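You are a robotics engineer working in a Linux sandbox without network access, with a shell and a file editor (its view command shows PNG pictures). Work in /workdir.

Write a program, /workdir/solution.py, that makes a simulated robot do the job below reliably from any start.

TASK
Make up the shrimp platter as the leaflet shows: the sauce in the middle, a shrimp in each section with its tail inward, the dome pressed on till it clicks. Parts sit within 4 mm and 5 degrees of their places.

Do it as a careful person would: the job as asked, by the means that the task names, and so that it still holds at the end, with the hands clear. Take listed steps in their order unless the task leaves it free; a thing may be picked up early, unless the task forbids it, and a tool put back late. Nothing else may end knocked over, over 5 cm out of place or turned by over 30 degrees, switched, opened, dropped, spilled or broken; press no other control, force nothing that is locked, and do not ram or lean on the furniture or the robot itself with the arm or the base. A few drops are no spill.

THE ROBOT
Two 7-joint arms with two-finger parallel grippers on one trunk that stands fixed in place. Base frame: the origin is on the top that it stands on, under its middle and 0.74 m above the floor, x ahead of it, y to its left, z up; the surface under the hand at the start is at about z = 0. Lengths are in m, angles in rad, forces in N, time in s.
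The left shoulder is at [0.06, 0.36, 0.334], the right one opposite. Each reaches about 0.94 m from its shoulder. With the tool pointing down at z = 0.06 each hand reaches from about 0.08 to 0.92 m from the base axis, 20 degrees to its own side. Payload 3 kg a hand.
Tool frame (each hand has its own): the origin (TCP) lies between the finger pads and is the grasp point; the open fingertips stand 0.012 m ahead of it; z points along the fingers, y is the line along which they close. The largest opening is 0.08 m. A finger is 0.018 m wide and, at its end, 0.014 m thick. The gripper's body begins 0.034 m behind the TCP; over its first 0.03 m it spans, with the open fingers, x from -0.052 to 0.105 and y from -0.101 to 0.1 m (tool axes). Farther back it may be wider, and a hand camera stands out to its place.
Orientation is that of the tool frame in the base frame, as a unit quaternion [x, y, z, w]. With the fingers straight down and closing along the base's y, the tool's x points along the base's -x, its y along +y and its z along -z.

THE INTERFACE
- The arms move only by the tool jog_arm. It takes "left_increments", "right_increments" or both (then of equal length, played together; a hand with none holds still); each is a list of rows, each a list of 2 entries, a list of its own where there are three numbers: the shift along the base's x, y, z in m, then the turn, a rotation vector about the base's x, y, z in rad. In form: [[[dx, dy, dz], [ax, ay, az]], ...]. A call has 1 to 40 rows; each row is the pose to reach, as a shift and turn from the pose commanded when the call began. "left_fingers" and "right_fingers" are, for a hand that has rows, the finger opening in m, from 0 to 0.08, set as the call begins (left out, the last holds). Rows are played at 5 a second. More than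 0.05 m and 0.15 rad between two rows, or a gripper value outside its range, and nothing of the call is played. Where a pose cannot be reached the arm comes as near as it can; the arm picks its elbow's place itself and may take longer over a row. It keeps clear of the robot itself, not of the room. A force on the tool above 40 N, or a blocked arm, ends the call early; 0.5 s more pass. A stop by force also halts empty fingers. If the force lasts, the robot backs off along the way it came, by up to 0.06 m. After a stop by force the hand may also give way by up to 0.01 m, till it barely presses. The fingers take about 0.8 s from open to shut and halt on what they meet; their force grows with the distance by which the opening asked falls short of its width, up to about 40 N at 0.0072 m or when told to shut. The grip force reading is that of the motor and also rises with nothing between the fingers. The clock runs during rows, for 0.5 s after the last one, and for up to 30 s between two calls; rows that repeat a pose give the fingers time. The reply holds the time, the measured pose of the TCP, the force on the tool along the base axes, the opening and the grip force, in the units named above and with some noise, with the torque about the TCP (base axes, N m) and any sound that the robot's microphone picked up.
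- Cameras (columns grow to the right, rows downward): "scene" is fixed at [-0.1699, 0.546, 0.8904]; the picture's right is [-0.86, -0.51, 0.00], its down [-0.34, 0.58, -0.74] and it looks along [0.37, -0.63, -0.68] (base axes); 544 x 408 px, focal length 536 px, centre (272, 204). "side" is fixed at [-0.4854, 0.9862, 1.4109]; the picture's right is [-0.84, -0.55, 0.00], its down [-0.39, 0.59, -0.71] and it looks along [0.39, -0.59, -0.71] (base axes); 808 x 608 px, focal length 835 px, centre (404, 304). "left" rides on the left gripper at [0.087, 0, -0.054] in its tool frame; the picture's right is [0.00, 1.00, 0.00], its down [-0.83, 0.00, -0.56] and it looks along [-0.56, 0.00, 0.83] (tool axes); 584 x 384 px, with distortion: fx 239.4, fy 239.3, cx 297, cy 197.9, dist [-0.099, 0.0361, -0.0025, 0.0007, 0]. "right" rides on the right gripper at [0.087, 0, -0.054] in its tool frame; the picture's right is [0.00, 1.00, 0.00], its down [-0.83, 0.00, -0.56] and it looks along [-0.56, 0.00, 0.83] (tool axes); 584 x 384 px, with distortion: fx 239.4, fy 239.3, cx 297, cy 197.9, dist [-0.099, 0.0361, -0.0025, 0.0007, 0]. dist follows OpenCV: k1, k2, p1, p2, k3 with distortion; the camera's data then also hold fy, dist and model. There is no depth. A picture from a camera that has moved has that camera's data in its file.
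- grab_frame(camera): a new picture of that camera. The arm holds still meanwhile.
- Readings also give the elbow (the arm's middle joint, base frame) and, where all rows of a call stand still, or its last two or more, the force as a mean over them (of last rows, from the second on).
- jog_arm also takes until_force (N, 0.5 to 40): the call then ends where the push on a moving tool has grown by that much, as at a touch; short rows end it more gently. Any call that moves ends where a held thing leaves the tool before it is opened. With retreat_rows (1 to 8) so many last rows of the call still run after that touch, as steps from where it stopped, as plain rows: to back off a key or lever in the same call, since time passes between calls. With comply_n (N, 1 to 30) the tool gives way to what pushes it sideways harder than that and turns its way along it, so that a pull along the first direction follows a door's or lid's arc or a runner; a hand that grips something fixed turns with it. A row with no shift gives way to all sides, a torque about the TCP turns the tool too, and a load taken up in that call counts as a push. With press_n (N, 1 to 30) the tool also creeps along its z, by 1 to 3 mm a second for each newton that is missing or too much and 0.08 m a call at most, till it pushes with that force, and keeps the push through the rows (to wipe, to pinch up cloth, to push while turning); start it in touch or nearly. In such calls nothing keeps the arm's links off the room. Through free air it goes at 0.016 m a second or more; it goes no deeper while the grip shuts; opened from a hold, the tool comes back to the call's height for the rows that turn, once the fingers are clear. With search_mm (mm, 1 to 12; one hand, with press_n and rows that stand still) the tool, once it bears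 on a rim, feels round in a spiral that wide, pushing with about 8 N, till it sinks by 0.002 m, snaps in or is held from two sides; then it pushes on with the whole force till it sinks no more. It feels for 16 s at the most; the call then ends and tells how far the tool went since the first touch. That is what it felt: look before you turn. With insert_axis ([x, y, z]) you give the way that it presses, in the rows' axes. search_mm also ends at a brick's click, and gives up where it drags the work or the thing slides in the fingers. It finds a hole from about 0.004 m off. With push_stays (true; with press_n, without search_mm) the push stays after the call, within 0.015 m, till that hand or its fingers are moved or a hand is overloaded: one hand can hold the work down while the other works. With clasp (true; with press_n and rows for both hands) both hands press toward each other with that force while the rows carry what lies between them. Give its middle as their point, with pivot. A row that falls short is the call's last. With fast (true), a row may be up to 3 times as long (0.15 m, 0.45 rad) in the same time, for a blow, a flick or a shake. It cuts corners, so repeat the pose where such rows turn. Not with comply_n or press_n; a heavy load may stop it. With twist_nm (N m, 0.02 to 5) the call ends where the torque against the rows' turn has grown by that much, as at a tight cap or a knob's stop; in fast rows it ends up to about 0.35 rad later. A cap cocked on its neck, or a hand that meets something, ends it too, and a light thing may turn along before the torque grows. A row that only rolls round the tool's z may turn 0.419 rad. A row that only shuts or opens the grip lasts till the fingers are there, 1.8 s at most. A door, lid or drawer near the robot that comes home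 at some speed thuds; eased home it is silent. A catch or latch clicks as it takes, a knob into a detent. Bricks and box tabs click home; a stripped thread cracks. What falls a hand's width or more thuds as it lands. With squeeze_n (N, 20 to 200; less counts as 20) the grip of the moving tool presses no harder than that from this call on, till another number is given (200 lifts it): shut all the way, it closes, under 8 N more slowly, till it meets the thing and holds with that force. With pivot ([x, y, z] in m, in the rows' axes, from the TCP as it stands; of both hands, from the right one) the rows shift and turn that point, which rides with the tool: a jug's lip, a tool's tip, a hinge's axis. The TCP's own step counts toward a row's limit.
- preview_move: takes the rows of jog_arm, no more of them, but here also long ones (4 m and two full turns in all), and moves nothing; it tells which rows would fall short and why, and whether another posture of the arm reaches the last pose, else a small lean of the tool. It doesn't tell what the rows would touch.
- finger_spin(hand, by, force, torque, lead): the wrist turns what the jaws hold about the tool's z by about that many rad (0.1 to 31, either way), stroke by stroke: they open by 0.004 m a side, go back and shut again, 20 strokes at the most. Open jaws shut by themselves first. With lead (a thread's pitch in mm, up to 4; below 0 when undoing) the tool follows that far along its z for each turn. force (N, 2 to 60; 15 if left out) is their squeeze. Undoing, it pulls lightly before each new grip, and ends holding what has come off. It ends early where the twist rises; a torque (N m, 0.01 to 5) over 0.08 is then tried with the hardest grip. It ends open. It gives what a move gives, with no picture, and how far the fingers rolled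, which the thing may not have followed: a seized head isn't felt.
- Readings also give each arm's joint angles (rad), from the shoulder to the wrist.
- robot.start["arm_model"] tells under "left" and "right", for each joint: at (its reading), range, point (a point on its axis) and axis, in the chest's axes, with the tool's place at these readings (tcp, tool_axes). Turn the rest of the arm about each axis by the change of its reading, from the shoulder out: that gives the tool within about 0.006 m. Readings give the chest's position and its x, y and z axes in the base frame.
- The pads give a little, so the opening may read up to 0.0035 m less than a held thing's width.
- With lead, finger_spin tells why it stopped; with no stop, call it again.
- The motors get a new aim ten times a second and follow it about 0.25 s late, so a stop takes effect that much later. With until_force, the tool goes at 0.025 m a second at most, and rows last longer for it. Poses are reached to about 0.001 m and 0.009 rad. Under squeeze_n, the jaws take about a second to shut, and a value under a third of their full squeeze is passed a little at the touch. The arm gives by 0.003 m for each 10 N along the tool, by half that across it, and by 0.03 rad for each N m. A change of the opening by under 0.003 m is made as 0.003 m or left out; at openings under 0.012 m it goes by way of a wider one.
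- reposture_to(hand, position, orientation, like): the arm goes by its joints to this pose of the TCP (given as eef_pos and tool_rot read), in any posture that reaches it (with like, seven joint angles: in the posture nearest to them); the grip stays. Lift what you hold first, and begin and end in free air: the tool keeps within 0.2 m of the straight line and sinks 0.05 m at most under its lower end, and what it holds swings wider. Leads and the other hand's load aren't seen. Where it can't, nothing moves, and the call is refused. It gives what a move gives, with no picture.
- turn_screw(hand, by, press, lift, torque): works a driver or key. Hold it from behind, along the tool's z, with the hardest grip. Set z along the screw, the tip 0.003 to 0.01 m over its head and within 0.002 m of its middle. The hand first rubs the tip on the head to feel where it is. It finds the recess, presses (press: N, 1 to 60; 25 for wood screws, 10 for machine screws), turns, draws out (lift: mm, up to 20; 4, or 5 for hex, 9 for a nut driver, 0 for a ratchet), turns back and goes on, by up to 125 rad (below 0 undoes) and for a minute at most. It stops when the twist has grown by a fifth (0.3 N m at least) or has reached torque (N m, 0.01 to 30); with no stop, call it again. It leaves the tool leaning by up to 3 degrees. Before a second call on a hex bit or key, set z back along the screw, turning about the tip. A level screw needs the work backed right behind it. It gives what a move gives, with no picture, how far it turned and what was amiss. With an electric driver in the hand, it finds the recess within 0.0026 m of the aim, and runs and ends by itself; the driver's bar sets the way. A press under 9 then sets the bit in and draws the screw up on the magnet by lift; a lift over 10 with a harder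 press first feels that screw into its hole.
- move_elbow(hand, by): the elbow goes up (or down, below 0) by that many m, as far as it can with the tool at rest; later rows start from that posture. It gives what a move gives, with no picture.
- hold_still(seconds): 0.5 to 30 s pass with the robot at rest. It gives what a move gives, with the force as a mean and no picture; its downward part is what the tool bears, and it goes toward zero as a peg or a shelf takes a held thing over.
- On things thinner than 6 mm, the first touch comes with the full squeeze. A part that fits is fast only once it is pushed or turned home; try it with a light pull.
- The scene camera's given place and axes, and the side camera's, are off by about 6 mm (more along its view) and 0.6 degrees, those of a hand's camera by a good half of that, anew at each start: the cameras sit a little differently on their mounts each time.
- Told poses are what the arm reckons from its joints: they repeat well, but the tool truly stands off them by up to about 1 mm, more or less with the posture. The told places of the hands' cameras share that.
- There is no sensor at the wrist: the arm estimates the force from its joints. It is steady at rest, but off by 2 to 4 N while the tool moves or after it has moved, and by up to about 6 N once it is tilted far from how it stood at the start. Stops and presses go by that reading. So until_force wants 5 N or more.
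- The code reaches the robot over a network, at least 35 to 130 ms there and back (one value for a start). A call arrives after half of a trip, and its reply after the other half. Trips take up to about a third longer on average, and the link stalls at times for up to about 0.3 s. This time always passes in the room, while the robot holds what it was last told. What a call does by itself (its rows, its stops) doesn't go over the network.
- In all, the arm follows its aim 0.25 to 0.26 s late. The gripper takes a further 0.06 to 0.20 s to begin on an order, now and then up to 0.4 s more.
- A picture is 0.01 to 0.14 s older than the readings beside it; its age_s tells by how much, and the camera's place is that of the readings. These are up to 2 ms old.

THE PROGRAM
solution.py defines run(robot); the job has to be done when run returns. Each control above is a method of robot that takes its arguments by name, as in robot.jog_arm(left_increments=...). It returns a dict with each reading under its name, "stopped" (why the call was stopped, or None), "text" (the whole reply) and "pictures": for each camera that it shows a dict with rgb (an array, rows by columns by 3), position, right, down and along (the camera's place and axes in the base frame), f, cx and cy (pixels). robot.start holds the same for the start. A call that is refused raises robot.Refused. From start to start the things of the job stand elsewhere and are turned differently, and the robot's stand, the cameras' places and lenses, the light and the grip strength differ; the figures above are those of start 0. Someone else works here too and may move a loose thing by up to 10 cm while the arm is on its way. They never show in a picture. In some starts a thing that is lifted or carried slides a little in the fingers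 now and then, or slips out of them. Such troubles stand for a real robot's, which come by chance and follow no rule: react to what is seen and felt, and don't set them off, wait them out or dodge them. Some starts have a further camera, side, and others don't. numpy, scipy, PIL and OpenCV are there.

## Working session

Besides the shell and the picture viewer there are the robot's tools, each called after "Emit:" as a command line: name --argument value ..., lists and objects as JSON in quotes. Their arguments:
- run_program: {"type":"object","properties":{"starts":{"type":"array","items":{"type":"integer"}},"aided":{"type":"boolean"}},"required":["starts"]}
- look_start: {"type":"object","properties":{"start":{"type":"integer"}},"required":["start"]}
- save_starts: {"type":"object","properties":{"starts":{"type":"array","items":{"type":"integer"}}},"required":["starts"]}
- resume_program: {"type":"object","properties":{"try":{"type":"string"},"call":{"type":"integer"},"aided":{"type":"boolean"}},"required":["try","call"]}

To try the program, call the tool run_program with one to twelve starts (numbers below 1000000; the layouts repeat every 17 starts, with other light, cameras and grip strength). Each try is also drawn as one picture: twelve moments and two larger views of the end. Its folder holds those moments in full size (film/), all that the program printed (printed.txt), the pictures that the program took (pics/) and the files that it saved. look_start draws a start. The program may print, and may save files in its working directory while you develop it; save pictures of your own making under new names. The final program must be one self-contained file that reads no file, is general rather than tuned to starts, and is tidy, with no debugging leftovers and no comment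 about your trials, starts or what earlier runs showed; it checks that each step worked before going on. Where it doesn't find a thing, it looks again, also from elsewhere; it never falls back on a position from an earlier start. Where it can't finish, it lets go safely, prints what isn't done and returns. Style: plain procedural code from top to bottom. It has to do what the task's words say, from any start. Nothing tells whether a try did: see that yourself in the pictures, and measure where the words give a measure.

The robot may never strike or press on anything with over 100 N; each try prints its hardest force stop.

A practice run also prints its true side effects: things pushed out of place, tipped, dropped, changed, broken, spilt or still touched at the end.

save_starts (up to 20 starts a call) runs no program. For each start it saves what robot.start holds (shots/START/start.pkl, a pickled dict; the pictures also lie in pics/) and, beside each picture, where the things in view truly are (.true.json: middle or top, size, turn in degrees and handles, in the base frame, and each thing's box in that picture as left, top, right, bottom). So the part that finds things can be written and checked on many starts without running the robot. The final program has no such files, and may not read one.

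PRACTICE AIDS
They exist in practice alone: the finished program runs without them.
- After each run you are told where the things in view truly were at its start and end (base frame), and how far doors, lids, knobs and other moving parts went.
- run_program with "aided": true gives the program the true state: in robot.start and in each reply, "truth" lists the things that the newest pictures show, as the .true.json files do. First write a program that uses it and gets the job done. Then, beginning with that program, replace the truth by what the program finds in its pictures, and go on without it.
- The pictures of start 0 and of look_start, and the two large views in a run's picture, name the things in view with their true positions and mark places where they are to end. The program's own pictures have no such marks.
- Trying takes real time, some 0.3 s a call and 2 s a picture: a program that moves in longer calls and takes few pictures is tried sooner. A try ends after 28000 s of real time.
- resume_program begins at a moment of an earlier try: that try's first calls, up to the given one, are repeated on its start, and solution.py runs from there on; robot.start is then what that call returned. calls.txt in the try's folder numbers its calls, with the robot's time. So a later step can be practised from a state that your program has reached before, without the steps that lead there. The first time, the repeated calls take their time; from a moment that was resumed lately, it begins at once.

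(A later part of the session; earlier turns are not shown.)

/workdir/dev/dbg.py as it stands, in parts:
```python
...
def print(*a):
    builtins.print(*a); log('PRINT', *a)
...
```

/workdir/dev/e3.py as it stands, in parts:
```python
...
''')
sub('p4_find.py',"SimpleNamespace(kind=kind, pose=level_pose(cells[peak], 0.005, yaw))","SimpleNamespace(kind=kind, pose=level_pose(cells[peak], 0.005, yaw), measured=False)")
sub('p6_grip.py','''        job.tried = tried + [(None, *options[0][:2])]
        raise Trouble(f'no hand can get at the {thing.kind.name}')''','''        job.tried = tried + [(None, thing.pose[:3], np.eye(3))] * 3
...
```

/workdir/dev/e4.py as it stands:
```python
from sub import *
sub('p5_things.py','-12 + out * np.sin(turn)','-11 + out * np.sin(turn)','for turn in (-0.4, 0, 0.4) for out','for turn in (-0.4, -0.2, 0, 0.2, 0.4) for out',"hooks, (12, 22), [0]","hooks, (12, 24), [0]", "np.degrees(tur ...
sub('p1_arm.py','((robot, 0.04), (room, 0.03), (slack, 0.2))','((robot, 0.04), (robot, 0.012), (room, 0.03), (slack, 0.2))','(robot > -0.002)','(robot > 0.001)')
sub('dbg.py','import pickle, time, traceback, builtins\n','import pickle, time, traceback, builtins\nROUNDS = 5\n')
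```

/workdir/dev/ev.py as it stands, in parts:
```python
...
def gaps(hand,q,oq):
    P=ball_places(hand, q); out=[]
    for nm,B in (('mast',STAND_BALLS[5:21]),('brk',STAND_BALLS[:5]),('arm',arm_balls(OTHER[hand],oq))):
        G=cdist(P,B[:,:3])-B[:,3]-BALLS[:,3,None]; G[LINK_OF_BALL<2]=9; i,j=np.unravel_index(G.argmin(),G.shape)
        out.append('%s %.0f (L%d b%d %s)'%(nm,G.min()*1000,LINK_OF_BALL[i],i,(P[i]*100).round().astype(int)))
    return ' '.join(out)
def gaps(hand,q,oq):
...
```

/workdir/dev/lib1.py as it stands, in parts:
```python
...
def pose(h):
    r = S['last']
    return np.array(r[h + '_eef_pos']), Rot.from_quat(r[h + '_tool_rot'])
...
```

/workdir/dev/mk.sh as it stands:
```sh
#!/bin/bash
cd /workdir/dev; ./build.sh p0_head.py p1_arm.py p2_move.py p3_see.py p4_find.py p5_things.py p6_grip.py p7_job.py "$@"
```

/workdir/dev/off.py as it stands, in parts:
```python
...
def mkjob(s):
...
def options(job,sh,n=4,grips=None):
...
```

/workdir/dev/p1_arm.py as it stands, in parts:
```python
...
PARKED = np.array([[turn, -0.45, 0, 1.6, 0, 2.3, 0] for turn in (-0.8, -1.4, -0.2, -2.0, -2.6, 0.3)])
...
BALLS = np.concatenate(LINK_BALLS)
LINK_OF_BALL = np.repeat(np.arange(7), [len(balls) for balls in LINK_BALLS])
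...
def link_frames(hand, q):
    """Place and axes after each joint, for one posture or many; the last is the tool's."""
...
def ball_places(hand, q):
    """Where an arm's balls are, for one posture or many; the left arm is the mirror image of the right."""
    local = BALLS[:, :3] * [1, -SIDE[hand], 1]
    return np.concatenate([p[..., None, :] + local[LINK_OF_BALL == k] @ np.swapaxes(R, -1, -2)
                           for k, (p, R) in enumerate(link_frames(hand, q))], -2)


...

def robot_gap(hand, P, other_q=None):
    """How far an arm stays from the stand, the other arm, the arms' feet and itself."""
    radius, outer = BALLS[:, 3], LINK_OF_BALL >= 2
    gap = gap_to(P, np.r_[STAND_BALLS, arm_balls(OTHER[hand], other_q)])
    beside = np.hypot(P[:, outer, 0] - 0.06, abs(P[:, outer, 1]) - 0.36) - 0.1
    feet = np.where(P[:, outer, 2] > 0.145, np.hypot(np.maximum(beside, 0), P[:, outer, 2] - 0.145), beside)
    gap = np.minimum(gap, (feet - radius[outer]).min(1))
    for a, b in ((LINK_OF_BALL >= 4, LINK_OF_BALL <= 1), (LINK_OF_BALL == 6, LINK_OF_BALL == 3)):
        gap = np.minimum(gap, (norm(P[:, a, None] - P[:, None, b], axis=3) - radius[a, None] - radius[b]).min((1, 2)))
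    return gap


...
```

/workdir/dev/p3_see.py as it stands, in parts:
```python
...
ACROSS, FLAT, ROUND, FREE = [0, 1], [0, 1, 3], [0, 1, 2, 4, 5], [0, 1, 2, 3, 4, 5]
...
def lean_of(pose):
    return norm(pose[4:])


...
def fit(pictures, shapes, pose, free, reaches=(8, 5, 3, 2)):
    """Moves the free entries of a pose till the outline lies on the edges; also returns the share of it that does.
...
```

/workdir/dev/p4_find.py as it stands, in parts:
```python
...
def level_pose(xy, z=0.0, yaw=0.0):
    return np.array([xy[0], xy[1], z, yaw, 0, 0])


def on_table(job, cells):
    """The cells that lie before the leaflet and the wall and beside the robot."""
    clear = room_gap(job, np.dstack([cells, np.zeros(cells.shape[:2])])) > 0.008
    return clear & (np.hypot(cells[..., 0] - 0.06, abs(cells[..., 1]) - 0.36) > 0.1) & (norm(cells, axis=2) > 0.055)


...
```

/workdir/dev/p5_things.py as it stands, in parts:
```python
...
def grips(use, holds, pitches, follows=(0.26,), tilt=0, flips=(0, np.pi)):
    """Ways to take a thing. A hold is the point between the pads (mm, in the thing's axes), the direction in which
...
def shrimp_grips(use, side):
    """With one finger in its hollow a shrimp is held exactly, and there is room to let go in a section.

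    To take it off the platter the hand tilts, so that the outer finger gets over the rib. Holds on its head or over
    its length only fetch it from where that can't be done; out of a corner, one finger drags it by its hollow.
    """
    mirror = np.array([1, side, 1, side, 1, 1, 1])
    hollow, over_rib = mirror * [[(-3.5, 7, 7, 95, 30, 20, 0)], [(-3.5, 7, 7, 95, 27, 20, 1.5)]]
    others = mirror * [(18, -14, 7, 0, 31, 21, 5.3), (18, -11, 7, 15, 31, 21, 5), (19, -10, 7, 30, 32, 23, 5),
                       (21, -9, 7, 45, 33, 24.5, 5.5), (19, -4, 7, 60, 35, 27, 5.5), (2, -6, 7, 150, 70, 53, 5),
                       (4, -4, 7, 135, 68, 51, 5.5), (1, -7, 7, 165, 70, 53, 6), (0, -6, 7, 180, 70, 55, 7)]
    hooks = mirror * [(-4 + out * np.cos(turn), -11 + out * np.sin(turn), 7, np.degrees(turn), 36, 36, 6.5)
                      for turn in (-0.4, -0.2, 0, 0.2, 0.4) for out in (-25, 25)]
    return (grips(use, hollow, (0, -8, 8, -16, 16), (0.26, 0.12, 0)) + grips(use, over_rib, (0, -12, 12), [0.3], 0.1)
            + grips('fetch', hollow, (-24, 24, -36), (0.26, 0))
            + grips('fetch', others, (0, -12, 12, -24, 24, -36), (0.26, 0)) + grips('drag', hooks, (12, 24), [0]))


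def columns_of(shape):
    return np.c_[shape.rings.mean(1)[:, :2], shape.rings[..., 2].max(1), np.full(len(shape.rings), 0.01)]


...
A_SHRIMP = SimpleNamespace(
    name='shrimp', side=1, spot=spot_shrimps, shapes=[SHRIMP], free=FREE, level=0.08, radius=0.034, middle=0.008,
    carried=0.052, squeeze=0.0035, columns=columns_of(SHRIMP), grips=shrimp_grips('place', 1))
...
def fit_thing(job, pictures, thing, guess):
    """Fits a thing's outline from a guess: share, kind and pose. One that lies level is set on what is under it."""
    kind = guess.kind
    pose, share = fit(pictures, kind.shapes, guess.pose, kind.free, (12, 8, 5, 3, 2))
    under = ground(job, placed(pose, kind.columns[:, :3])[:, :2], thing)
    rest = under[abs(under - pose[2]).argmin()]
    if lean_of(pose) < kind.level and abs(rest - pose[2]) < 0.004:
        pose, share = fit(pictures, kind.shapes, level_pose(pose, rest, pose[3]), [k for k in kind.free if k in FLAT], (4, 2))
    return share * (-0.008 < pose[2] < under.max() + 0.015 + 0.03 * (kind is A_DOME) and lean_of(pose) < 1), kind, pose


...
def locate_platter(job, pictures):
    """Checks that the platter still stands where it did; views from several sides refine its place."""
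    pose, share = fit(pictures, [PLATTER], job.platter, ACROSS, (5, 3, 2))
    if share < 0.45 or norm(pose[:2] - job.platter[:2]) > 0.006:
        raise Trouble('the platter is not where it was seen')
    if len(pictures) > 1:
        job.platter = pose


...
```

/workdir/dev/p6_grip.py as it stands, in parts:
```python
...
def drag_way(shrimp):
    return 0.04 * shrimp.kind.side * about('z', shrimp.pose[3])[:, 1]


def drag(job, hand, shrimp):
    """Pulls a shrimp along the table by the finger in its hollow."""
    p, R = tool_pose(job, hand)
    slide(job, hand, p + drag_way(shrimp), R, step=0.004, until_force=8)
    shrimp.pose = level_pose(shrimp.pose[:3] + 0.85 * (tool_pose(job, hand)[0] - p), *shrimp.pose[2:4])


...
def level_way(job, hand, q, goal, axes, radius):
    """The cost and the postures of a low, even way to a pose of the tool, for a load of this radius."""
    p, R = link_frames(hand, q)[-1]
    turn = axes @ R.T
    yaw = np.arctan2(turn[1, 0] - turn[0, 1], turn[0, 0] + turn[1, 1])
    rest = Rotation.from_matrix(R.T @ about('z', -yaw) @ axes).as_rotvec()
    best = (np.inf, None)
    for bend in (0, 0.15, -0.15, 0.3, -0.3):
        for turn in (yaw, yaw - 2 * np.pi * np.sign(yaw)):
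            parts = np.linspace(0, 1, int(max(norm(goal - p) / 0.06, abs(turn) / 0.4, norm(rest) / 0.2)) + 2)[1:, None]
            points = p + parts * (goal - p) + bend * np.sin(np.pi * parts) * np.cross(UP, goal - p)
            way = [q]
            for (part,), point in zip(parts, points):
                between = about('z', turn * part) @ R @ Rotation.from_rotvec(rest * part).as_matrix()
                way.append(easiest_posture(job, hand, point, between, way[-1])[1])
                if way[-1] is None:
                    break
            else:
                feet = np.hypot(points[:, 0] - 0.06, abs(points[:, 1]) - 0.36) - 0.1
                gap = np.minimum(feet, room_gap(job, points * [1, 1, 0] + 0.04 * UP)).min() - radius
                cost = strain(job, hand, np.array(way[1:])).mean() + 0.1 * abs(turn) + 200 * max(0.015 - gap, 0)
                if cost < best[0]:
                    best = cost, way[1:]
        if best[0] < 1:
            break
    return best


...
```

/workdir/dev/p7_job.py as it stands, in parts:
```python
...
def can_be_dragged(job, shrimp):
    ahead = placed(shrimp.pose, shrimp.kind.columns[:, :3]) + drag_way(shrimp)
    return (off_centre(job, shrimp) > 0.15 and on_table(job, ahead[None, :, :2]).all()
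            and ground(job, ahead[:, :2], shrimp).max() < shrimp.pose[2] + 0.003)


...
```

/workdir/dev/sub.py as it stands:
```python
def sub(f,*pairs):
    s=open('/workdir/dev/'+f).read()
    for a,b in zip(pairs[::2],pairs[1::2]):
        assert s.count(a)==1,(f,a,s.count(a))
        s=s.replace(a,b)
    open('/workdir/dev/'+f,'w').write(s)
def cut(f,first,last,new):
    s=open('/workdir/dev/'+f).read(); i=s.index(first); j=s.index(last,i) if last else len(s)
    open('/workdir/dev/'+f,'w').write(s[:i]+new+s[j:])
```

```bash
cd /workdir/dev; cat > e5.py <<'EOF'
from sub import *
sub('p1_arm.py','''def robot_gap(hand, P, other_q=None):''','''def beside_feet(P):
    """How far points stay from the arms' feet, as seen from above."""
    return np.hypot(P[..., 0] - np.clip(P[..., 0], 0.03, 0.065), abs(P[..., 1]) - 0.36) - 0.103


def robot_gap(hand, P, other_q=None):''',
'''    beside = np.hypot(P[:, outer, 0] - 0.06, abs(P[:, outer, 1]) - 0.36) - 0.1
''','''    beside = beside_feet(P[:, outer])
''')
sub('p6_grip.py','''                feet = np.hypot(points[:, 0] - 0.06, abs(points[:, 1]) - 0.36) - 0.1
                gap = np.minimum(feet, room_gap''','''                gap = np.minimum(beside_feet(points), room_gap''',
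'''    """Pulls a shrimp along the table by the finger in its hollow."""''','''    """Pulls a shrimp along the table with the fingertips that dip into its hollow."""''')
sub('p4_find.py','''    return clear & (np.hypot(cells[..., 0] - 0.06, abs(cells[..., 1]) - 0.36) > 0.1) & (norm(cells, axis=2) > 0.055)''',
'''    return clear & (beside_feet(cells) > -0.005) & (norm(cells, axis=2) > 0.055)''')
cut('p5_things.py','    hooks = mirror','def columns_of','''    hooks = mirror * [(-10, -6.5, 18.5, 0, 0, 0, 5), (-8, -10, 18.5, 15, 0, 0, 5), (-11, -3, 18.5, -15, 0, 0, 5)]
    return (grips(use, hollow, (0, -8, 8, -16, 16), (0.26, 0.12, 0)) + grips(use, over_rib, (0, -12, 12), [0.3], 0.1)
            + grips('fetch', hollow, (-24, 24, -36), (0.26, 0))
            + grips('fetch', others, (0, -12, 12, -24, 24, -36), (0.26, 0))
            + grips('drag', hooks, [30], [0], flips=[np.pi * (side < 0)]))


''')
sub('p5_things.py','out of a corner, one finger drags it by its hollow','out of a corner, the shut fingers drag it')
EOF
python3 e5.py; cat > t1.py <<'EOF'
from off import *
for s,xy in((7,(.038,-.233)),(4,(.065,-.223))):
    job=mkjob(s); sh=min(job.shrimps,key=lambda a:norm(a.pose[:2]-xy))
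    for rep in range(4):
        o=options(job,sh); print(s,sh.pose[:2]*1000,len(job.shrimps),can_be_dragged(job,sh),' | '.join('%.1f %s %s gap %s'%(c,h[0],d,gp) for c,h,d,gp,q in o[:4]))
        if rep==0: job.shrimps=[sh]
        else: sh.pose[:3]+=.85*drag_way(sh)
EOF
python3 t1.py; python3 off.py | cut -c1-130 | awk '$1==0||$1==3||$1==11||$1==14||$1==7||$1==1'
```

```text
7 [  38. -233.] 8 True 
7 [  38. -233.] 1 True 17.0 l d [-10  -6] d0 p30 gap 5 | 20.6 l d [ -8 -10] d15 p30 gap 2
7 [  46.2 -200. ] 1 True 12.0 l f [ 0 -6] d-0 p12 gap 15 | 12.1 l f [ 19 -10] d30 p12 gap 7 | 12.4 l d [-11  -3] d-15 p30 gap 28 | 12.5 l d [-10  -6] d0 p30 gap 38
7 [  54.5 -167. ] 1 True 7.4 l f [ 19 -10] d30 p0 gap 24 | 7.4 l f [ 18 -11] d15 p0 gap 24 | 7.8 l f [ 18 -14] d0 p0 gap 22 | 8.6 l f [ 18 -11] d15 p12 gap 31
4 [  65. -223.] 8 True 13.8 l d [-10  -6] d0 p30 gap 14 | 14.5 l d [ -8 -10] d15 p30 gap 11 | 16.0 l f [ 1 -7] d-15 p24 gap 5
4 [  65. -223.] 1 True 13.0 l d [-11  -3] d-15 p30 gap 14 | 13.8 l d [-10  -6] d0 p30 gap 14 | 14.5 l d [ -8 -10] d15 p30 gap 11 | 16.0 l f [ 1 -7] d-15 p24 gap 5
4 [  69.7 -189.3] 1 True 8.7 l f [ 2 -6] d-30 p12 gap 14 | 8.9 l f [ 1 -7] d-15 p0 gap 12 | 9.1 l f [ 18 -11] d15 p12 gap 19 | 9.5 l f [ 1 -7] d-15 p12 gap 25
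4 [  74.5 -155.7] 1 True 6.8 l f [ 18 -11] d15 p0 gap 35 | 7.0 l f [ 19 -10] d30 p0 gap 28 | 7.1 l f [ 18 -14] d0 p0 gap 36 | 7.3 l f [ 2 -6] d-30 p0 gap 31
0 [ 106. -104.] -106 n 142 1.8 l p [-4  7] d95 p0 gap 30 | 1.9 l p [-4  7] d-85 p0 gap 30 | 2.3 l p [-4  7] d95 p-8 gap 39
0 [ 131. -224.] 96 n 34 6.8 l f [ 19 -10] d-150 p12 gap 30 | 7.0 l f [21 -9] d-135 p0 gap 21 | 7.2 l f [21 -9] d-135 p12 gap 35
0 [ 487. -483.] -26 n 29 0.3 r p [-4  7] d95 p0 gap 190 | 0.9 r p [-4  7] d95 p8 gap 176 | 1.5 r p [-4  7] d95 p-8 gap 205
0 [ 489. -302.] 170 n 99 0.2 r p [-4  7] d-85 p0 gap 189 | 0.9 r p [-4  7] d-85 p8 gap 172 | 1.0 l p [-4  7] d-85 p8 gap 143
1 [101. -21.] 129 n 44 4.5 l p [-4  7] d95 p16 gap 14 | 5.0 l p [-4  7] d95 p12 gap 14 | 5.3 l p [-4  7] d95 p8 gap 7
1 [ 515. -139.] -89 n 118 6.7 l f [ 18 -11] d-165 p0 gap 212 | 6.7 r f [ 18 -11] d-165 p0 gap 210 | 7.0 r f [ 18 -14] d180 p0 gap 
3 [  34. -186.] 167 n 45 7.7 l f [ 19 -10] d-150 p0 gap 32 | 8.0 l f [ 18 -11] d-165 p0 gap 27 | 8.4 l f [ 18 -14] d180 p0 gap 29
7 [  52. -107.] 101 n 49 4.2 l p [-4  7] d95 p0 gap 14 | 4.2 l p [-4  7] d95 p-8 gap 20 | 4.3 l p [-4  7] d95 p8 gap 16
7 [  38. -233.] -14 n 0 
7 [ 453. -206.] -99 n 112 5.6 l f [ 19 -10] d-150 p0 gap 176 | 5.6 l f [ 18 -11] d-165 p0 gap 177 | 5.6 r f [ 19 -10] d-150 p0 gap
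11 [ 60. 173.] 21 n 68 7.2 r f [ 18 -11] d-165 p0 gap 27 | 7.3 r f [ 18 -14] d180 p0 gap 32 | 7.4 r f [ 2 -6] d150 p0 gap 28
11 [ 502. -201.] 176 n 81 0.2 r p [-4  7] d-85 p0 gap 204 | 0.3 l p [-4  7] d-85 p0 gap 195 | 1.0 l p [-4  7] d-85 p8 gap 167
14 [  79. -201.] -131 n 27 3.1 l p [-4  7] d95 p8 gap 13 | 3.2 l p [-4  7] d95 p16 gap 23 | 5.3 l p [-4  7] d95 p12 gap 19
```

```bash
cd /workdir/dev; sed -i 's/return 0.04 \* shrimp.kind.side/return 0.055 * shrimp.kind.side/' p6_grip.py; W=150 ./lg 022_start7 0 268 "PRINT\|STOP\|found" ; n=$(grep -m1 "not where" ../runs/022_start7/log.txt | awk -F'[][]' '{print $2}'); W=170 ./lg 022_start7 $((n-22)) $n;  W=150 ./lg 022_start7 391 391 | head -9;  W=150 ./lg 022_start7 513 513 | head -11; W=150 ./lg 022_start7 654 654 | head -10
```

```text
[48] found 8 upturned 0 platter (0.322 0.133 0.000 y-0.8) board [ 307. -161.] [250. 278.] mount [-1.2 -0.5 6.8 7.4 3.4 9.6] [ 0.5 1.4 -1.7 -2.2 0.7 -4
[141] PRINT the shrimp is not where it was seen
[185] found 8 upturned 0 platter (0.322 0.133 0.000 y-0.8) board [ 309. -160.] [252. 278.] mount [-1.4 -0.6 6.7 7. 3.7 9.5] [ 0.5 0.9 -1.8 -3.1 0.6 -4
[128] PP [22] (0.322 0.133 0.000 y-0.8) [0. 0.] share 0.60
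[130] feel 0.5 [-0.5 0.1 -0.2] z 26.3 F [-1.1 0.4 0.3]
[131] fingers 26.0 -> 26.0 0 N
[134] PP [23] (0.322 0.133 0.000 y-0.8) [0. 0.] share 0.82
[134] LS [23] (0.409 0.134 0.007 y-0.8) moved 4.3 share 0.95 err [-0.7 -0.1 0. ] yaw -0.8 REL [-0.1 0.7] -0.1
[134] CH (0.344 -0.244 0.005 y-150.0) left place op 30 dir -85 pitch 0 cost 0.9 rise 1.5 [ 1.1 0.7 -0. 1.7 0. 0.7 1.7]
[138] LS [24] (0.343 -0.245 0.008 y-149.9) moved 3.2 share 0.98 err [-1.2 -0. 0. ] yaw 0.1 
[141] LS [25] (0.343 -0.245 0.008 y-149.9) moved 0.0 share 0.00 err [-46.2 -83. 0. ] yaw 29.1 
[141] PRINT the shrimp is not where it was seen
[391] PP [63, 64, 65, 66, 67, 68] (0.322 0.133 0.000 y0.0) [-0.1 -0. ] share 1.00
[391] locate sauce cup pic [63, 64, 65, 66, 67, 68] (0.323 0.133 0.007 y0.0) moved 1.5 share 1.00 REL [0.2 0.2] 0.0
[391] LS [63, 64, 65, 66, 67, 68] (0.323 0.047 0.007 y-90.5) moved 2.2 share 0.97 REL [-1.1 -0.6] 0.2
[391] LS [63, 64, 65, 66, 67, 68] (0.321 0.220 0.007 y86.5) moved 2.0 share 0.97 REL [0.2 0.2] -2.8
[391] LS [63, 64, 65, 66, 67, 68] (0.382 0.195 0.007 y44.7) moved 2.2 share 0.97 REL [-0.4 0.6] 0.5
[391] LS [63, 64, 65, 66, 67, 68] (0.385 0.072 0.007 y-45.5) moved 2.5 share 0.94 REL [0.1 0.3] 0.3
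[391] LS [63, 64, 65, 66, 67, 68] (0.409 0.134 0.007 y-0.6) moved 2.5 share 0.95 REL [0.1 0.3] 0.1
[391] LS [63, 64, 65, 66, 67, 68] (0.262 0.071 0.007 y-137.0) moved 2.4 share 0.97 REL [-0.6 -0. ] -1.3
[391] found 8 upturned 0 platter (0.322 0.133 0.000 y-0.8) board [ 309. -160.] [252. 278.] mount [-1. -0.2 6.9 7.5 3. 9.7] [ 0.3 1.4 -1.8 -2. 1.3 -4.6
[513] PP [88, 89, 90, 91, 92, 93] (0.322 0.133 0.000 y0.0) [-0.1 -0. ] share 1.00
[513] locate sauce cup pic [88, 89, 90, 91, 92, 93] (0.323 0.133 0.007 y0.0) moved 1.5 share 1.00 REL [0.1 0.1] 0.0
[513] LS [88, 89, 90, 91, 92, 93] (0.323 0.047 0.007 y-90.5) moved 2.2 share 0.97 REL [-1.1 -0.6] 0.3
[513] LS [88, 89, 90, 91, 92, 93] (0.321 0.220 0.007 y86.5) moved 2.0 share 0.94 REL [0.2 0.2] -2.8
[513] LS [88, 89, 90, 91, 92, 93] (0.409 0.134 0.007 y-0.7) moved 2.5 share 0.95 REL [0.2 0.3] 0.1
[513] LS [88, 89, 90, 91, 92, 93] (0.383 0.195 0.006 y44.5 l5.3) moved 1.9 share 0.96 REL [-0.3 0.8] 0.3
[513] LS [88, 89, 90, 91, 92, 93] (0.260 0.193 0.007 y133.8) moved 2.7 share 0.96 REL [0.3 0.5] -0.5
[513] LS [88, 89, 90, 91, 92, 93] (0.262 0.071 0.005 y-137.4 l4.7) moved 2.1 share 0.98 REL [-0.4 0.2] -1.6
[513] LS [88, 89, 90, 91, 92, 93] (0.384 0.072 0.007 y-45.4) moved 2.5 share 0.95 REL [0.1 0.3] 0.4
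[513] found 8 upturned 0 platter (0.322 0.133 0.000 y-0.8) board [ 309. -160.] [252. 278.] mount [-1.4 -0.7 6.8 6.9 3.9 9.1] [ 0.5 1.2 -1.8 -2.2 1.1 -
[513] CH (0.262 0.071 0.005 y-137.4 l4.7) right place op 27 dir -85 pitch 0 follow 0.30 cost 3.4 rise 3.2 [ 1.2 0.3 -0.1 2.4 0. 0.5 0.3]
[654] PP [116, 117, 118, 119, 120, 121] (0.322 0.133 0.000 y0.0) [-0. 0.] share 1.00
[654] locate sauce cup pic [116, 117, 118, 119, 120, 121] (0.323 0.133 0.007 y0.0) moved 1.4 share 1.00 REL [0.2 0.2] 0.0
[654] LS [116, 117, 118, 119, 120, 121] (0.235 0.132 0.007 y177.9) moved 2.9 share 0.97 REL [0.5 0.5] -1.3
[654] LS [116, 117, 118, 119, 120, 121] (0.323 0.048 0.007 y-90.4) moved 2.1 share 0.98 REL [-1.1 -0.6] 0.3
[654] LS [116, 117, 118, 119, 120, 121] (0.321 0.220 0.007 y86.4) moved 2.8 share 0.96 REL [0.3 0.2] -2.8
[654] LS [116, 117, 118, 119, 120, 121] (0.260 0.193 0.007 y133.9) moved 2.8 share 0.99 REL [0.2 0.4] -0.3
[654] LS [116, 117, 118, 119, 120, 121] (0.385 0.072 0.007 y-45.6) moved 2.4 share 0.95 REL [0.2 0.4] 0.1
[654] LS [116, 117, 118, 119, 120, 121] (0.382 0.195 0.007 y40.8) moved 2.4 share 0.97 REL [-0.4 0.5] -3.4
[654] LS [116, 117, 118, 119, 120, 121] (0.409 0.134 0.007 y-0.5) moved 2.5 share 0.96 REL [0.1 0.4] 0.3
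[654] found 8 upturned 0 platter (0.322 0.133 0.000 y-0.8) board [ 309. -159.] [254. 278.] mount [-1.4 -0.5 6.7 7.1 3.8 9.8] [ 0.2 1.6 -1.7 -1.1 1.1 -
```

```bash
cd /workdir/dev; cat > e6.py <<'EOF'
from sub import *
sub('p5_things.py','''    if lean_of(pose) < kind.level and abs(rest - pose[2]) < 0.004:
        pose, share = fit(pictures, kind.shapes, level_pose(pose, rest, pose[3]), [k for k in kind.free if k in FLAT], (4, 2))
''','''    if lean_of(pose) < kind.level * (1 if np.ptp(under) == 0 else 0.5) and abs(rest - pose[2]) < 0.004:
        flat = [entry for entry in kind.free if entry in FLAT]
        pose, share = fit(pictures, kind.shapes, level_pose(pose, rest, pose[3]), flat, (4, 2))
''','level=0.08','level=0.16')
EOF
python3 e6.py; grep "^\[33[3-9]\]" ../runs/022_start7/log.txt | cut -c1-260; cat > t2.py <<'EOF'
from ev import *
import re
for q in ([-0.3,-0.1,1.5,2.9,-2.2,-0.2,1.6],[2.3,0.3,-1.,2.7,-2.4,-0.5,1.7]):
    q=np.array(q); print(gaps('right',q,PARKED[0]),link_frames('right',q)[-1][0]*1000, robot_gap('right',ball_places('right',q[None]))*1000)
    P=ball_places('right',q); r=BALLS[:,3]
    for a in range(7):
        print(a,['%4.0f'%((norm(P[LINK_OF_BALL==a,None]-P[LINK_OF_BALL==b],axis=2)-r[LINK_OF_BALL==a,None]-r[LINK_OF_BALL==b]).min()*1000) for b in range(a-1)])
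EOF
python3 t2.py; grep -h "REFUSED\|blocked" ../runs/022_*/log.txt | cut -c1-200 | awk '{$1="";print}' | sort | uniq -c | sort -rn | head -20
```

```text
[333]  platter pic [56] (0.3229 0.1334 0.0000 y-0.8 l0.0) [0. 0.] share 0.74
[333]  locate shrimp pic [56] (0.3222 0.2195 0.0070 y86.3 l0.0) moved 3.3 share 0.99 err [ 0.2 -0.5  0. ] yaw -0.7 tilt 0 REL [-0.5 -0.1] -2.9
[333] choose shrimp (0.0540 -0.1080 0.0050 y100.0 l0.0) right place [-3.5  7.   7. ] op 30 dir 95 pitch 8 follow 0.26 cost 0.7 rise 0.0 t 0.8 [-0.3 -0.1  1.5  2.9 -2.2 -0.2  1.6]
[335]   REFUSED reposture_to it found no way there; nothing moved [-0.3 -0.1  1.5  2.9 -2.2 -0.2  1.6]
[336]   REFUSED reposture_to it found no way there; nothing moved [-0.3 -0.1  1.5  2.9 -2.2 -0.2  1.6]
[336]   REFUSED reposture_to it found no way there; nothing moved [-0.3 -0.1  1.5  2.9 -2.1 -0.2  1.5]
[337]   STOP jog_arm stopped in row 3 (right hand): the arm was blocked (arm near the robot's body);  '' {}
[337] PRINT the arm is blocked; looking again
 brk -/70    foot -/31 [  68.8 -119.1   91.5] [20.5]
0 []
1 []
2 [' 207']
3 [' 100', '  71']
4 ['  20', '  80', ' 146']
5 ['  32', ' 121', ' 227', '  68']
6 [' 118', ' 224', ' 368', ' 213', '  16']
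mast -/57 brk -/59    foot -/50 [  57.7 -121.8   92.7] [46.]
0 []
1 []
2 [' 208']
3 [' 149', '  83']
4 ['  94', ' 130', ' 146']
5 [' 108', ' 152', ' 209', '  41']
6 [' 135', ' 207', ' 318', ' 195', '  17']
      4  REFUSED reposture_to it found no way there; nothing moved [ 1.5 0.6 -0.2 1.8 -0. 0.8 -1.7]
      2  REFUSED reposture_to it found no way there; nothing moved [-0.3 -0.1 1.5 2.9 -2.2 -0.2 1.6]
      1  STOP jog_arm stopped in row 3 (right hand): the arm was blocked (arm near the robot's body); '' {}
      1  REFUSED reposture_to it found no way there; nothing moved [-0.3 -0.1 1.5 2.9 -2.1 -0.2 1.5]
      1  REFUSED reposture_to it found no way there; nothing moved [ 1.5 0.3 -0.5 2.3 -1.3 0.1 0.3]
      1  PRINT the arm is blocked; looking again
```

```bash
cd /workdir/dev; cat > e7.py <<'EOF'
from sub import *
sub('p1_arm.py','''    for a, b in ((LINK_OF_BALL >= 4, LINK_OF_BALL <= 1), (LINK_OF_BALL == 6, LINK_OF_BALL == 3)):
        gap = np.minimum(gap, (norm(P[:, a, None] - P[:, None, b], axis=3) - radius[a, None] - radius[b]).min((1, 2)))
''','''    for a, b, room in ((LINK_OF_BALL >= 4, LINK_OF_BALL <= 1, 0.025), (LINK_OF_BALL == 6, LINK_OF_BALL == 3, 0)):
        apart = norm(P[:, a, None] - P[:, None, b], axis=3) - radius[a, None] - radius[b]
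        gap = np.minimum(gap, apart.min((1, 2)) - room)
''')
sub('p5_things.py','if share < 0.45 or','if share < 0.3 or')
EOF
python3 e7.py; ./mk.sh dbg.py
```

```text
(no output)
```

Emit:
run_program --starts '[7,3,9,12,2]' --aided true

```text
start 7: the program ran to its end; ended at 858 s after 613 calls; force stops 0; side effects: none; picture: runs/027_start7/film.png
truly, at the start (base frame, m): blue shrimp platter middle [0.323, 0.133, 0.012], turned -91.0 degrees; cocktail sauce cup middle [0.44, -0.128, 0.026], turned 96.0 degrees; cooked shrimp middle [0.252, -0.144, 0.016], turned -146.0 degrees; cooked shrimp middle [0.052, -0.107, 0.008], turned 101.0 degrees; cooked shrimp middle [0.038, -0.233, 0.008], turned -14.0 degrees; cooked shrimp middle [0.297, -0.058, 0.016], turned -141.0 degrees; cooked shrimp middle [0.356, -0.167, 0.016], turned -108.0 degrees; cooked shrimp middle [0.345, -0.245, 0.016], turned -150.0 degrees; cooked shrimp middle [0.419, -0.329, 0.008], turned -37.0 degrees; cooked shrimp middle [0.453, -0.206, 0.014], turned -99.0 degrees; clear platter dome middle [0.413, 0.483, 0.042], turned -135.0 degrees; shrimp platter leaflet middle [0.59, -0.249, 0.133], turned -89.0 degrees; chicken piece middle [0.317, -0.36, 0.02], turned -97.0 degrees; chicken piece middle [0.317, -0.421, 0.02], turned -71.0 degrees; blue cutting board middle [0.308, -0.16, 0.004], turned -90.0 degrees; small glass lid middle [0.478, -0.575, 0.026], turned -90.0 degrees
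truly, at the end (base frame, m): blue shrimp platter middle [0.323, 0.133, 0.012], turned -91.0 degrees; cocktail sauce cup middle [0.324, 0.134, 0.025], turned 51.0 degrees; cooked shrimp middle [0.384, 0.073, 0.015], turned -45.0 degrees; cooked shrimp middle [0.263, 0.072, 0.015], turned -137.0 degrees; cooked shrimp middle [0.26, 0.194, 0.015], turned 134.0 degrees; cooked shrimp middle [0.322, 0.22, 0.015], turned 88.0 degrees; cooked shrimp middle [0.41, 0.134, 0.015], turned 0.0 degrees; cooked shrimp middle [0.383, 0.196, 0.015], turned 46.0 degrees; cooked shrimp middle [0.324, 0.046, 0.015], turned -92.0 degrees; cooked shrimp middle [0.236, 0.132, 0.015], turned 179.0 degrees; clear platter dome middle [0.323, 0.133, 0.056], turned -135.0 degrees; blue cutting board middle [0.308, -0.16, 0.004], turned -90.0 degrees
truly, parts that move: third window sash turns from 0 (shut) to 80 (open) degrees: 0 at the start, 0 to 0 on the way, 0 at the end
the dome is not where it was seen; looking again
the dome is not where it was seen; looking again
The shrimp platter is made up and its dome has clicked home.
VERDICT  cup 1.4 z25 1.2/1/0 1.2/-1/0 1.3/0/0 0.6/-1/0 0.6/1/0 1.7/2/0 0.6/-1/0 0.6/0/0 dome 0.0 z56
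calls 613 pics 102 time 858 cpu 65

start 3: the program ran to its end; ended at 828 s after 566 calls; force stops 0; side effects: none; picture: runs/027_start3/film.png
truly, at the start (base frame, m): blue shrimp platter middle [0.269, 0.2, 0.012], turned 88.0 degrees; cocktail sauce cup middle [0.203, -0.083, 0.026], turned 27.0 degrees; cooked shrimp middle [0.405, -0.343, 0.008], turned -166.0 degrees; cooked shrimp middle [0.371, 0.011, 0.008], turned -162.0 degrees; cooked shrimp middle [0.242, 0.005, 0.008], turned 152.0 degrees; cooked shrimp middle [0.469, 0.2, 0.008], turned 16.0 degrees; cooked shrimp middle [0.4, -0.185, 0.016], turned 107.0 degrees; cooked shrimp middle [0.034, -0.186, 0.008], turned 167.0 degrees; cooked shrimp middle [0.485, 0.009, 0.008], turned -43.0 degrees; cooked shrimp middle [0.3, -0.225, 0.016], turned -31.0 degrees; clear platter dome middle [0.354, 0.514, 0.042], turned 7.0 degrees; shrimp platter leaflet middle [0.592, -0.265, 0.133], turned -90.0 degrees; blue cutting board middle [0.308, -0.16, 0.004], turned -90.0 degrees
truly, at the end (base frame, m): blue shrimp platter middle [0.269, 0.2, 0.012], turned 88.0 degrees; cocktail sauce cup middle [0.27, 0.201, 0.025], turned 27.0 degrees; cooked shrimp middle [0.208, 0.139, 0.015], turned -138.0 degrees; cooked shrimp middle [0.27, 0.113, 0.015], turned -94.0 degrees; cooked shrimp middle [0.33, 0.261, 0.015], turned 41.0 degrees; cooked shrimp middle [0.269, 0.286, 0.015], turned 91.0 degrees; cooked shrimp middle [0.356, 0.2, 0.015], turned -2.0 degrees; cooked shrimp middle [0.183, 0.201, 0.015], turned 179.0 degrees; cooked shrimp middle [0.209, 0.261, 0.015], turned 135.0 degrees; cooked shrimp middle [0.331, 0.138, 0.015], turned -49.0 degrees; clear platter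 dome middle [0.269, 0.2, 0.056], turned 6.0 degrees; blue cutting board middle [0.308, -0.16, 0.004], turned -90.0 degrees
truly, parts that move: small cooker dial turns from 0 (shut) to 180 (open) degrees: 0 at the start, 0 to 0 on the way, 0 at the end; third window sash turns from 0 (shut) to 80 (open) degrees: 0 at the start, 0 to 0 on the way, 0 at the end; treat box lid flap turns from 90 (shut) to 0 (open) degrees: 0 at the start, 0 to 0 on the way, 0 at the end
no free way for the arm; looking again
no free way for the arm; looking again
The shrimp platter is made up and its dome has clicked home.
VERDICT  cup 1.4 z25 1.1/-1/0 2.0/-2/0 1.1/-2/0 1.3/3/0 1.1/0/0 0.7/1/0 1.2/2/0 1.4/-2/0 dome 0.0 z56
calls 557 pics 89 time 828 cpu 69

start 9: the program ran to its end; ended at 2120 s after 1379 calls; force stops 0; side effects: ring shrimp broken; picture: runs/027_start9/film.png
truly, at the start (base frame, m): blue shrimp platter middle [0.368, 0.28, 0.012], turned -90.0 degrees; cocktail sauce cup middle [0.259, -0.101, 0.026], turned 178.0 degrees; cooked shrimp middle [0.197, 0.066, 0.012], turned 173.0 degrees; cooked shrimp middle [0.474, -0.23, 0.008], turned 9.0 degrees; cooked shrimp middle [0.497, -0.005, 0.016], turned -177.0 degrees; cooked shrimp middle [0.345, -0.003, 0.016], turned -17.0 degrees; cooked shrimp middle [0.502, 0.102, 0.015], turned 76.0 degrees; cooked shrimp middle [0.331, -0.141, 0.015], turned -172.0 degrees; cooked shrimp middle [0.124, -0.002, 0.008], turned -10.0 degrees; cooked shrimp middle [0.477, -0.108, 0.016], turned -87.0 degrees; clear platter dome middle [0.272, 0.613, 0.042], turned -106.0 degrees; shrimp platter leaflet middle [0.64, -0.109, 0.133], turned -90.0 degrees; blue cutting board middle [0.358, -0.01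, 0.004], turned -90.0 degrees
truly, at the end (base frame, m): blue shrimp platter middle [0.368, 0.28, 0.012], turned -90.0 degrees; cocktail sauce cup middle [0.366, 0.281, 0.025], turned 43.0 degrees; cooked shrimp middle [0.37, 0.194, 0.015], turned -90.0 degrees; cooked shrimp middle [0.365, 0.368, 0.015], turned 88.0 degrees; cooked shrimp middle [0.426, 0.344, 0.015], turned 47.0 degrees; cooked shrimp middle [0.454, 0.283, 0.015], turned -2.0 degrees; cooked shrimp middle [0.308, 0.218, 0.015], turned -137.0 degrees; cooked shrimp middle [0.339, -0.003, 0.013], turned 88.0 degrees; cooked shrimp middle [0.28, 0.279, 0.015], turned 179.0 degrees; cooked shrimp middle [0.431, 0.222, 0.015], turned -46.0 degrees; clear platter dome middle [0.272, 0.613, 0.042], turned -106.0 degrees; blue cutting board middle [0.358, -0.01, 0.004], turned -90.0 degrees; sausage piece middle [0.245, -0.21, 0.02], turned -106.0 degrees; celery piece middle [0.304, -0.212, 0.017], turned -75.0 degrees; chicken piece middle [0.367, -0.21, 0.02], turned -97.0 degrees; sausage piece middle [0.245, -0.271, 0.02], turned -91.0 degrees
truly, parts that move: third window sash turns from 0 (shut) to 80 (open) degrees: 0 at the start, 0 to 0 on the way, 0 at the end
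stopped (left hand): the held thing left the tool; the commanded pose is now the measured one; looking again
the dome is not where it was seen; looking again
the shrimp could not be gripped; looking again
the shrimps do not come to lie in their places; looking again
no hand can get at the shrimp; looking again
Not done: 1 of the sections lack a shrimp that lies right; the dome is not pressed home
VERDICT  cup 2.2 z25 0.7/0/0 1.6/-2/0 2.3/2/0 1.2/-2/0 0.7/-2/0 198.7/178/168 1.6/-1/0 1.9/-1/0 dome 346.6 z42
calls 1378 pics 186 time 2120 cpu 143

start 12: the program ran to its end; ended at 803 s after 560 calls; force stops 0; side effects: none; picture: runs/027_start12/film.png
truly, at the start (base frame, m): blue shrimp platter middle [0.255, 0.15, 0.012], turned 178.0 degrees; cocktail sauce cup middle [0.467, -0.051, 0.023], turned 25.0 degrees; cooked shrimp middle [0.343, -0.109, 0.016], turned -113.0 degrees; cooked shrimp middle [0.181, -0.038, 0.008], turned -172.0 degrees; cooked shrimp middle [0.185, -0.162, 0.008], turned -157.0 degrees; cooked shrimp middle [0.268, -0.283, 0.016], turned 91.0 degrees; cooked shrimp middle [0.451, 0.035, 0.008], turned 168.0 degrees; cooked shrimp middle [0.393, -0.308, 0.016], turned 124.0 degrees; cooked shrimp middle [0.206, -0.26, 0.012], turned 113.0 degrees; cooked shrimp middle [0.506, -0.302, 0.014], turned 103.0 degrees; clear platter dome middle [0.304, 0.449, 0.042], turned 6.0 degrees; shrimp platter leaflet middle [0.642, -0.315, 0.133], turned -90.0 degrees; blue cutting board middle [0.36, -0.191, 0.004], turned -90.0 degrees; chicken piece middle [0.367, -0.41, 0.02], turned -97.0 degrees
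truly, at the end (base frame, m): blue shrimp platter middle [0.255, 0.149, 0.012], turned 178.0 degrees; cocktail sauce cup middle [0.257, 0.149, 0.025], turned -64.0 degrees; cooked shrimp middle [0.317, 0.087, 0.015], turned -49.0 degrees; cooked shrimp middle [0.256, 0.236, 0.015], turned 88.0 degrees; cooked shrimp middle [0.194, 0.088, 0.015], turned -139.0 degrees; cooked shrimp middle [0.255, 0.062, 0.015], turned -94.0 degrees; cooked shrimp middle [0.194, 0.21, 0.015], turned 131.0 degrees; cooked shrimp middle [0.343, 0.148, 0.015], turned -3.0 degrees; cooked shrimp middle [0.318, 0.21, 0.015], turned 41.0 degrees; cooked shrimp middle [0.17, 0.149, 0.015], turned 178.0 degrees; clear platter dome middle [0.255, 0.149, 0.056], turned 6.0 degrees; blue cutting board middle [0.36, -0.191, 0.004], turned -90.0 degrees
truly, parts that move: third window sash turns from 0 (shut) to 80 (open) degrees: 0 at the start, 0 to 0 on the way, 0 at the end
the shrimp has slipped out of the fingers; looking again
The shrimp platter is made up and its dome has clicked home.
VERDICT  cup 2.0 z25 1.4/-2/0 0.3/0/0 1.1/-2/0 1.1/-2/0 1.1/-2/0 1.3/-1/0 1.0/-2/0 2.0/0/0 dome 0.0 z56
calls 560 pics 87 time 803 cpu 59

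start 2: the program ran to its end; ended at 776 s after 520 calls; force stops 0; side effects: none; picture: runs/027_start2/film.png
truly, at the start (base frame, m): blue shrimp platter middle [0.375, 0.188, 0.012], turned 91.0 degrees; cocktail sauce cup middle [0.391, -0.205, 0.026], turned 53.0 degrees; cooked shrimp middle [0.133, -0.059, 0.012], turned 114.0 degrees; cooked shrimp middle [0.322, -0.299, 0.008], turned -177.0 degrees; cooked shrimp middle [0.137, -0.148, 0.013], turned 80.0 degrees; cooked shrimp middle [0.214, -0.205, 0.016], turned 99.0 degrees; cooked shrimp middle [0.289, -0.201, 0.016], turned 173.0 degrees; cooked shrimp middle [0.412, -0.322, 0.008], turned -177.0 degrees; cooked shrimp middle [0.211, -0.027, 0.016], turned 83.0 degrees; cooked shrimp middle [0.258, -0.118, 0.016], turned -140.0 degrees; clear platter dome middle [0.317, 0.508, 0.042], turned -21.0 degrees; shrimp platter leaflet middle [0.592, -0.265, 0.133], turned -90.0 degrees; blue cutting board middle [0.286, -0.138, 0.004], turned -90.0 degrees; chicken piece middle [0.317, -0.36, 0.02], turned -97.0 degrees
truly, at the end (base frame, m): blue shrimp platter middle [0.375, 0.188, 0.012], turned 91.0 degrees; cocktail sauce cup middle [0.376, 0.187, 0.025], turned 53.0 degrees; cooked shrimp middle [0.312, 0.247, 0.015], turned 134.0 degrees; cooked shrimp middle [0.38, 0.101, 0.015], turned -90.0 degrees; cooked shrimp middle [0.372, 0.274, 0.015], turned 90.0 degrees; cooked shrimp middle [0.463, 0.193, 0.015], turned 1.0 degrees; cooked shrimp middle [0.44, 0.131, 0.015], turned -46.0 degrees; cooked shrimp middle [0.29, 0.185, 0.015], turned -179.0 degrees; cooked shrimp middle [0.316, 0.125, 0.015], turned -135.0 degrees; cooked shrimp middle [0.433, 0.252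, 0.015], turned 45.0 degrees; clear platter dome middle [0.375, 0.188, 0.056], turned -21.0 degrees; blue cutting board middle [0.287, -0.14, 0.004], turned -90.0 degrees
truly, parts that move: treat box lid flap turns from 90 (shut) to 0 (open) degrees: 0 at the start, 0 to 0 on the way, 0 at the end; treat box right lid wing turns from 90 (shut) to 0 (open) degrees: 0 at the start, 0 to 0 on the way, 0 at the end
the shrimp has slipped out of the fingers; looking again
The shrimp platter is made up and its dome has clicked home.
VERDICT  cup 1.4 z25 0.8/-2/0 1.5/-1/0 0.8/-1/0 2.0/0/0 2.2/-2/0 1.7/0/0 0.8/-1/0 0.8/-1/0 dome 0.0 z56
calls 520 pics 85 time 775 cpu 54
```

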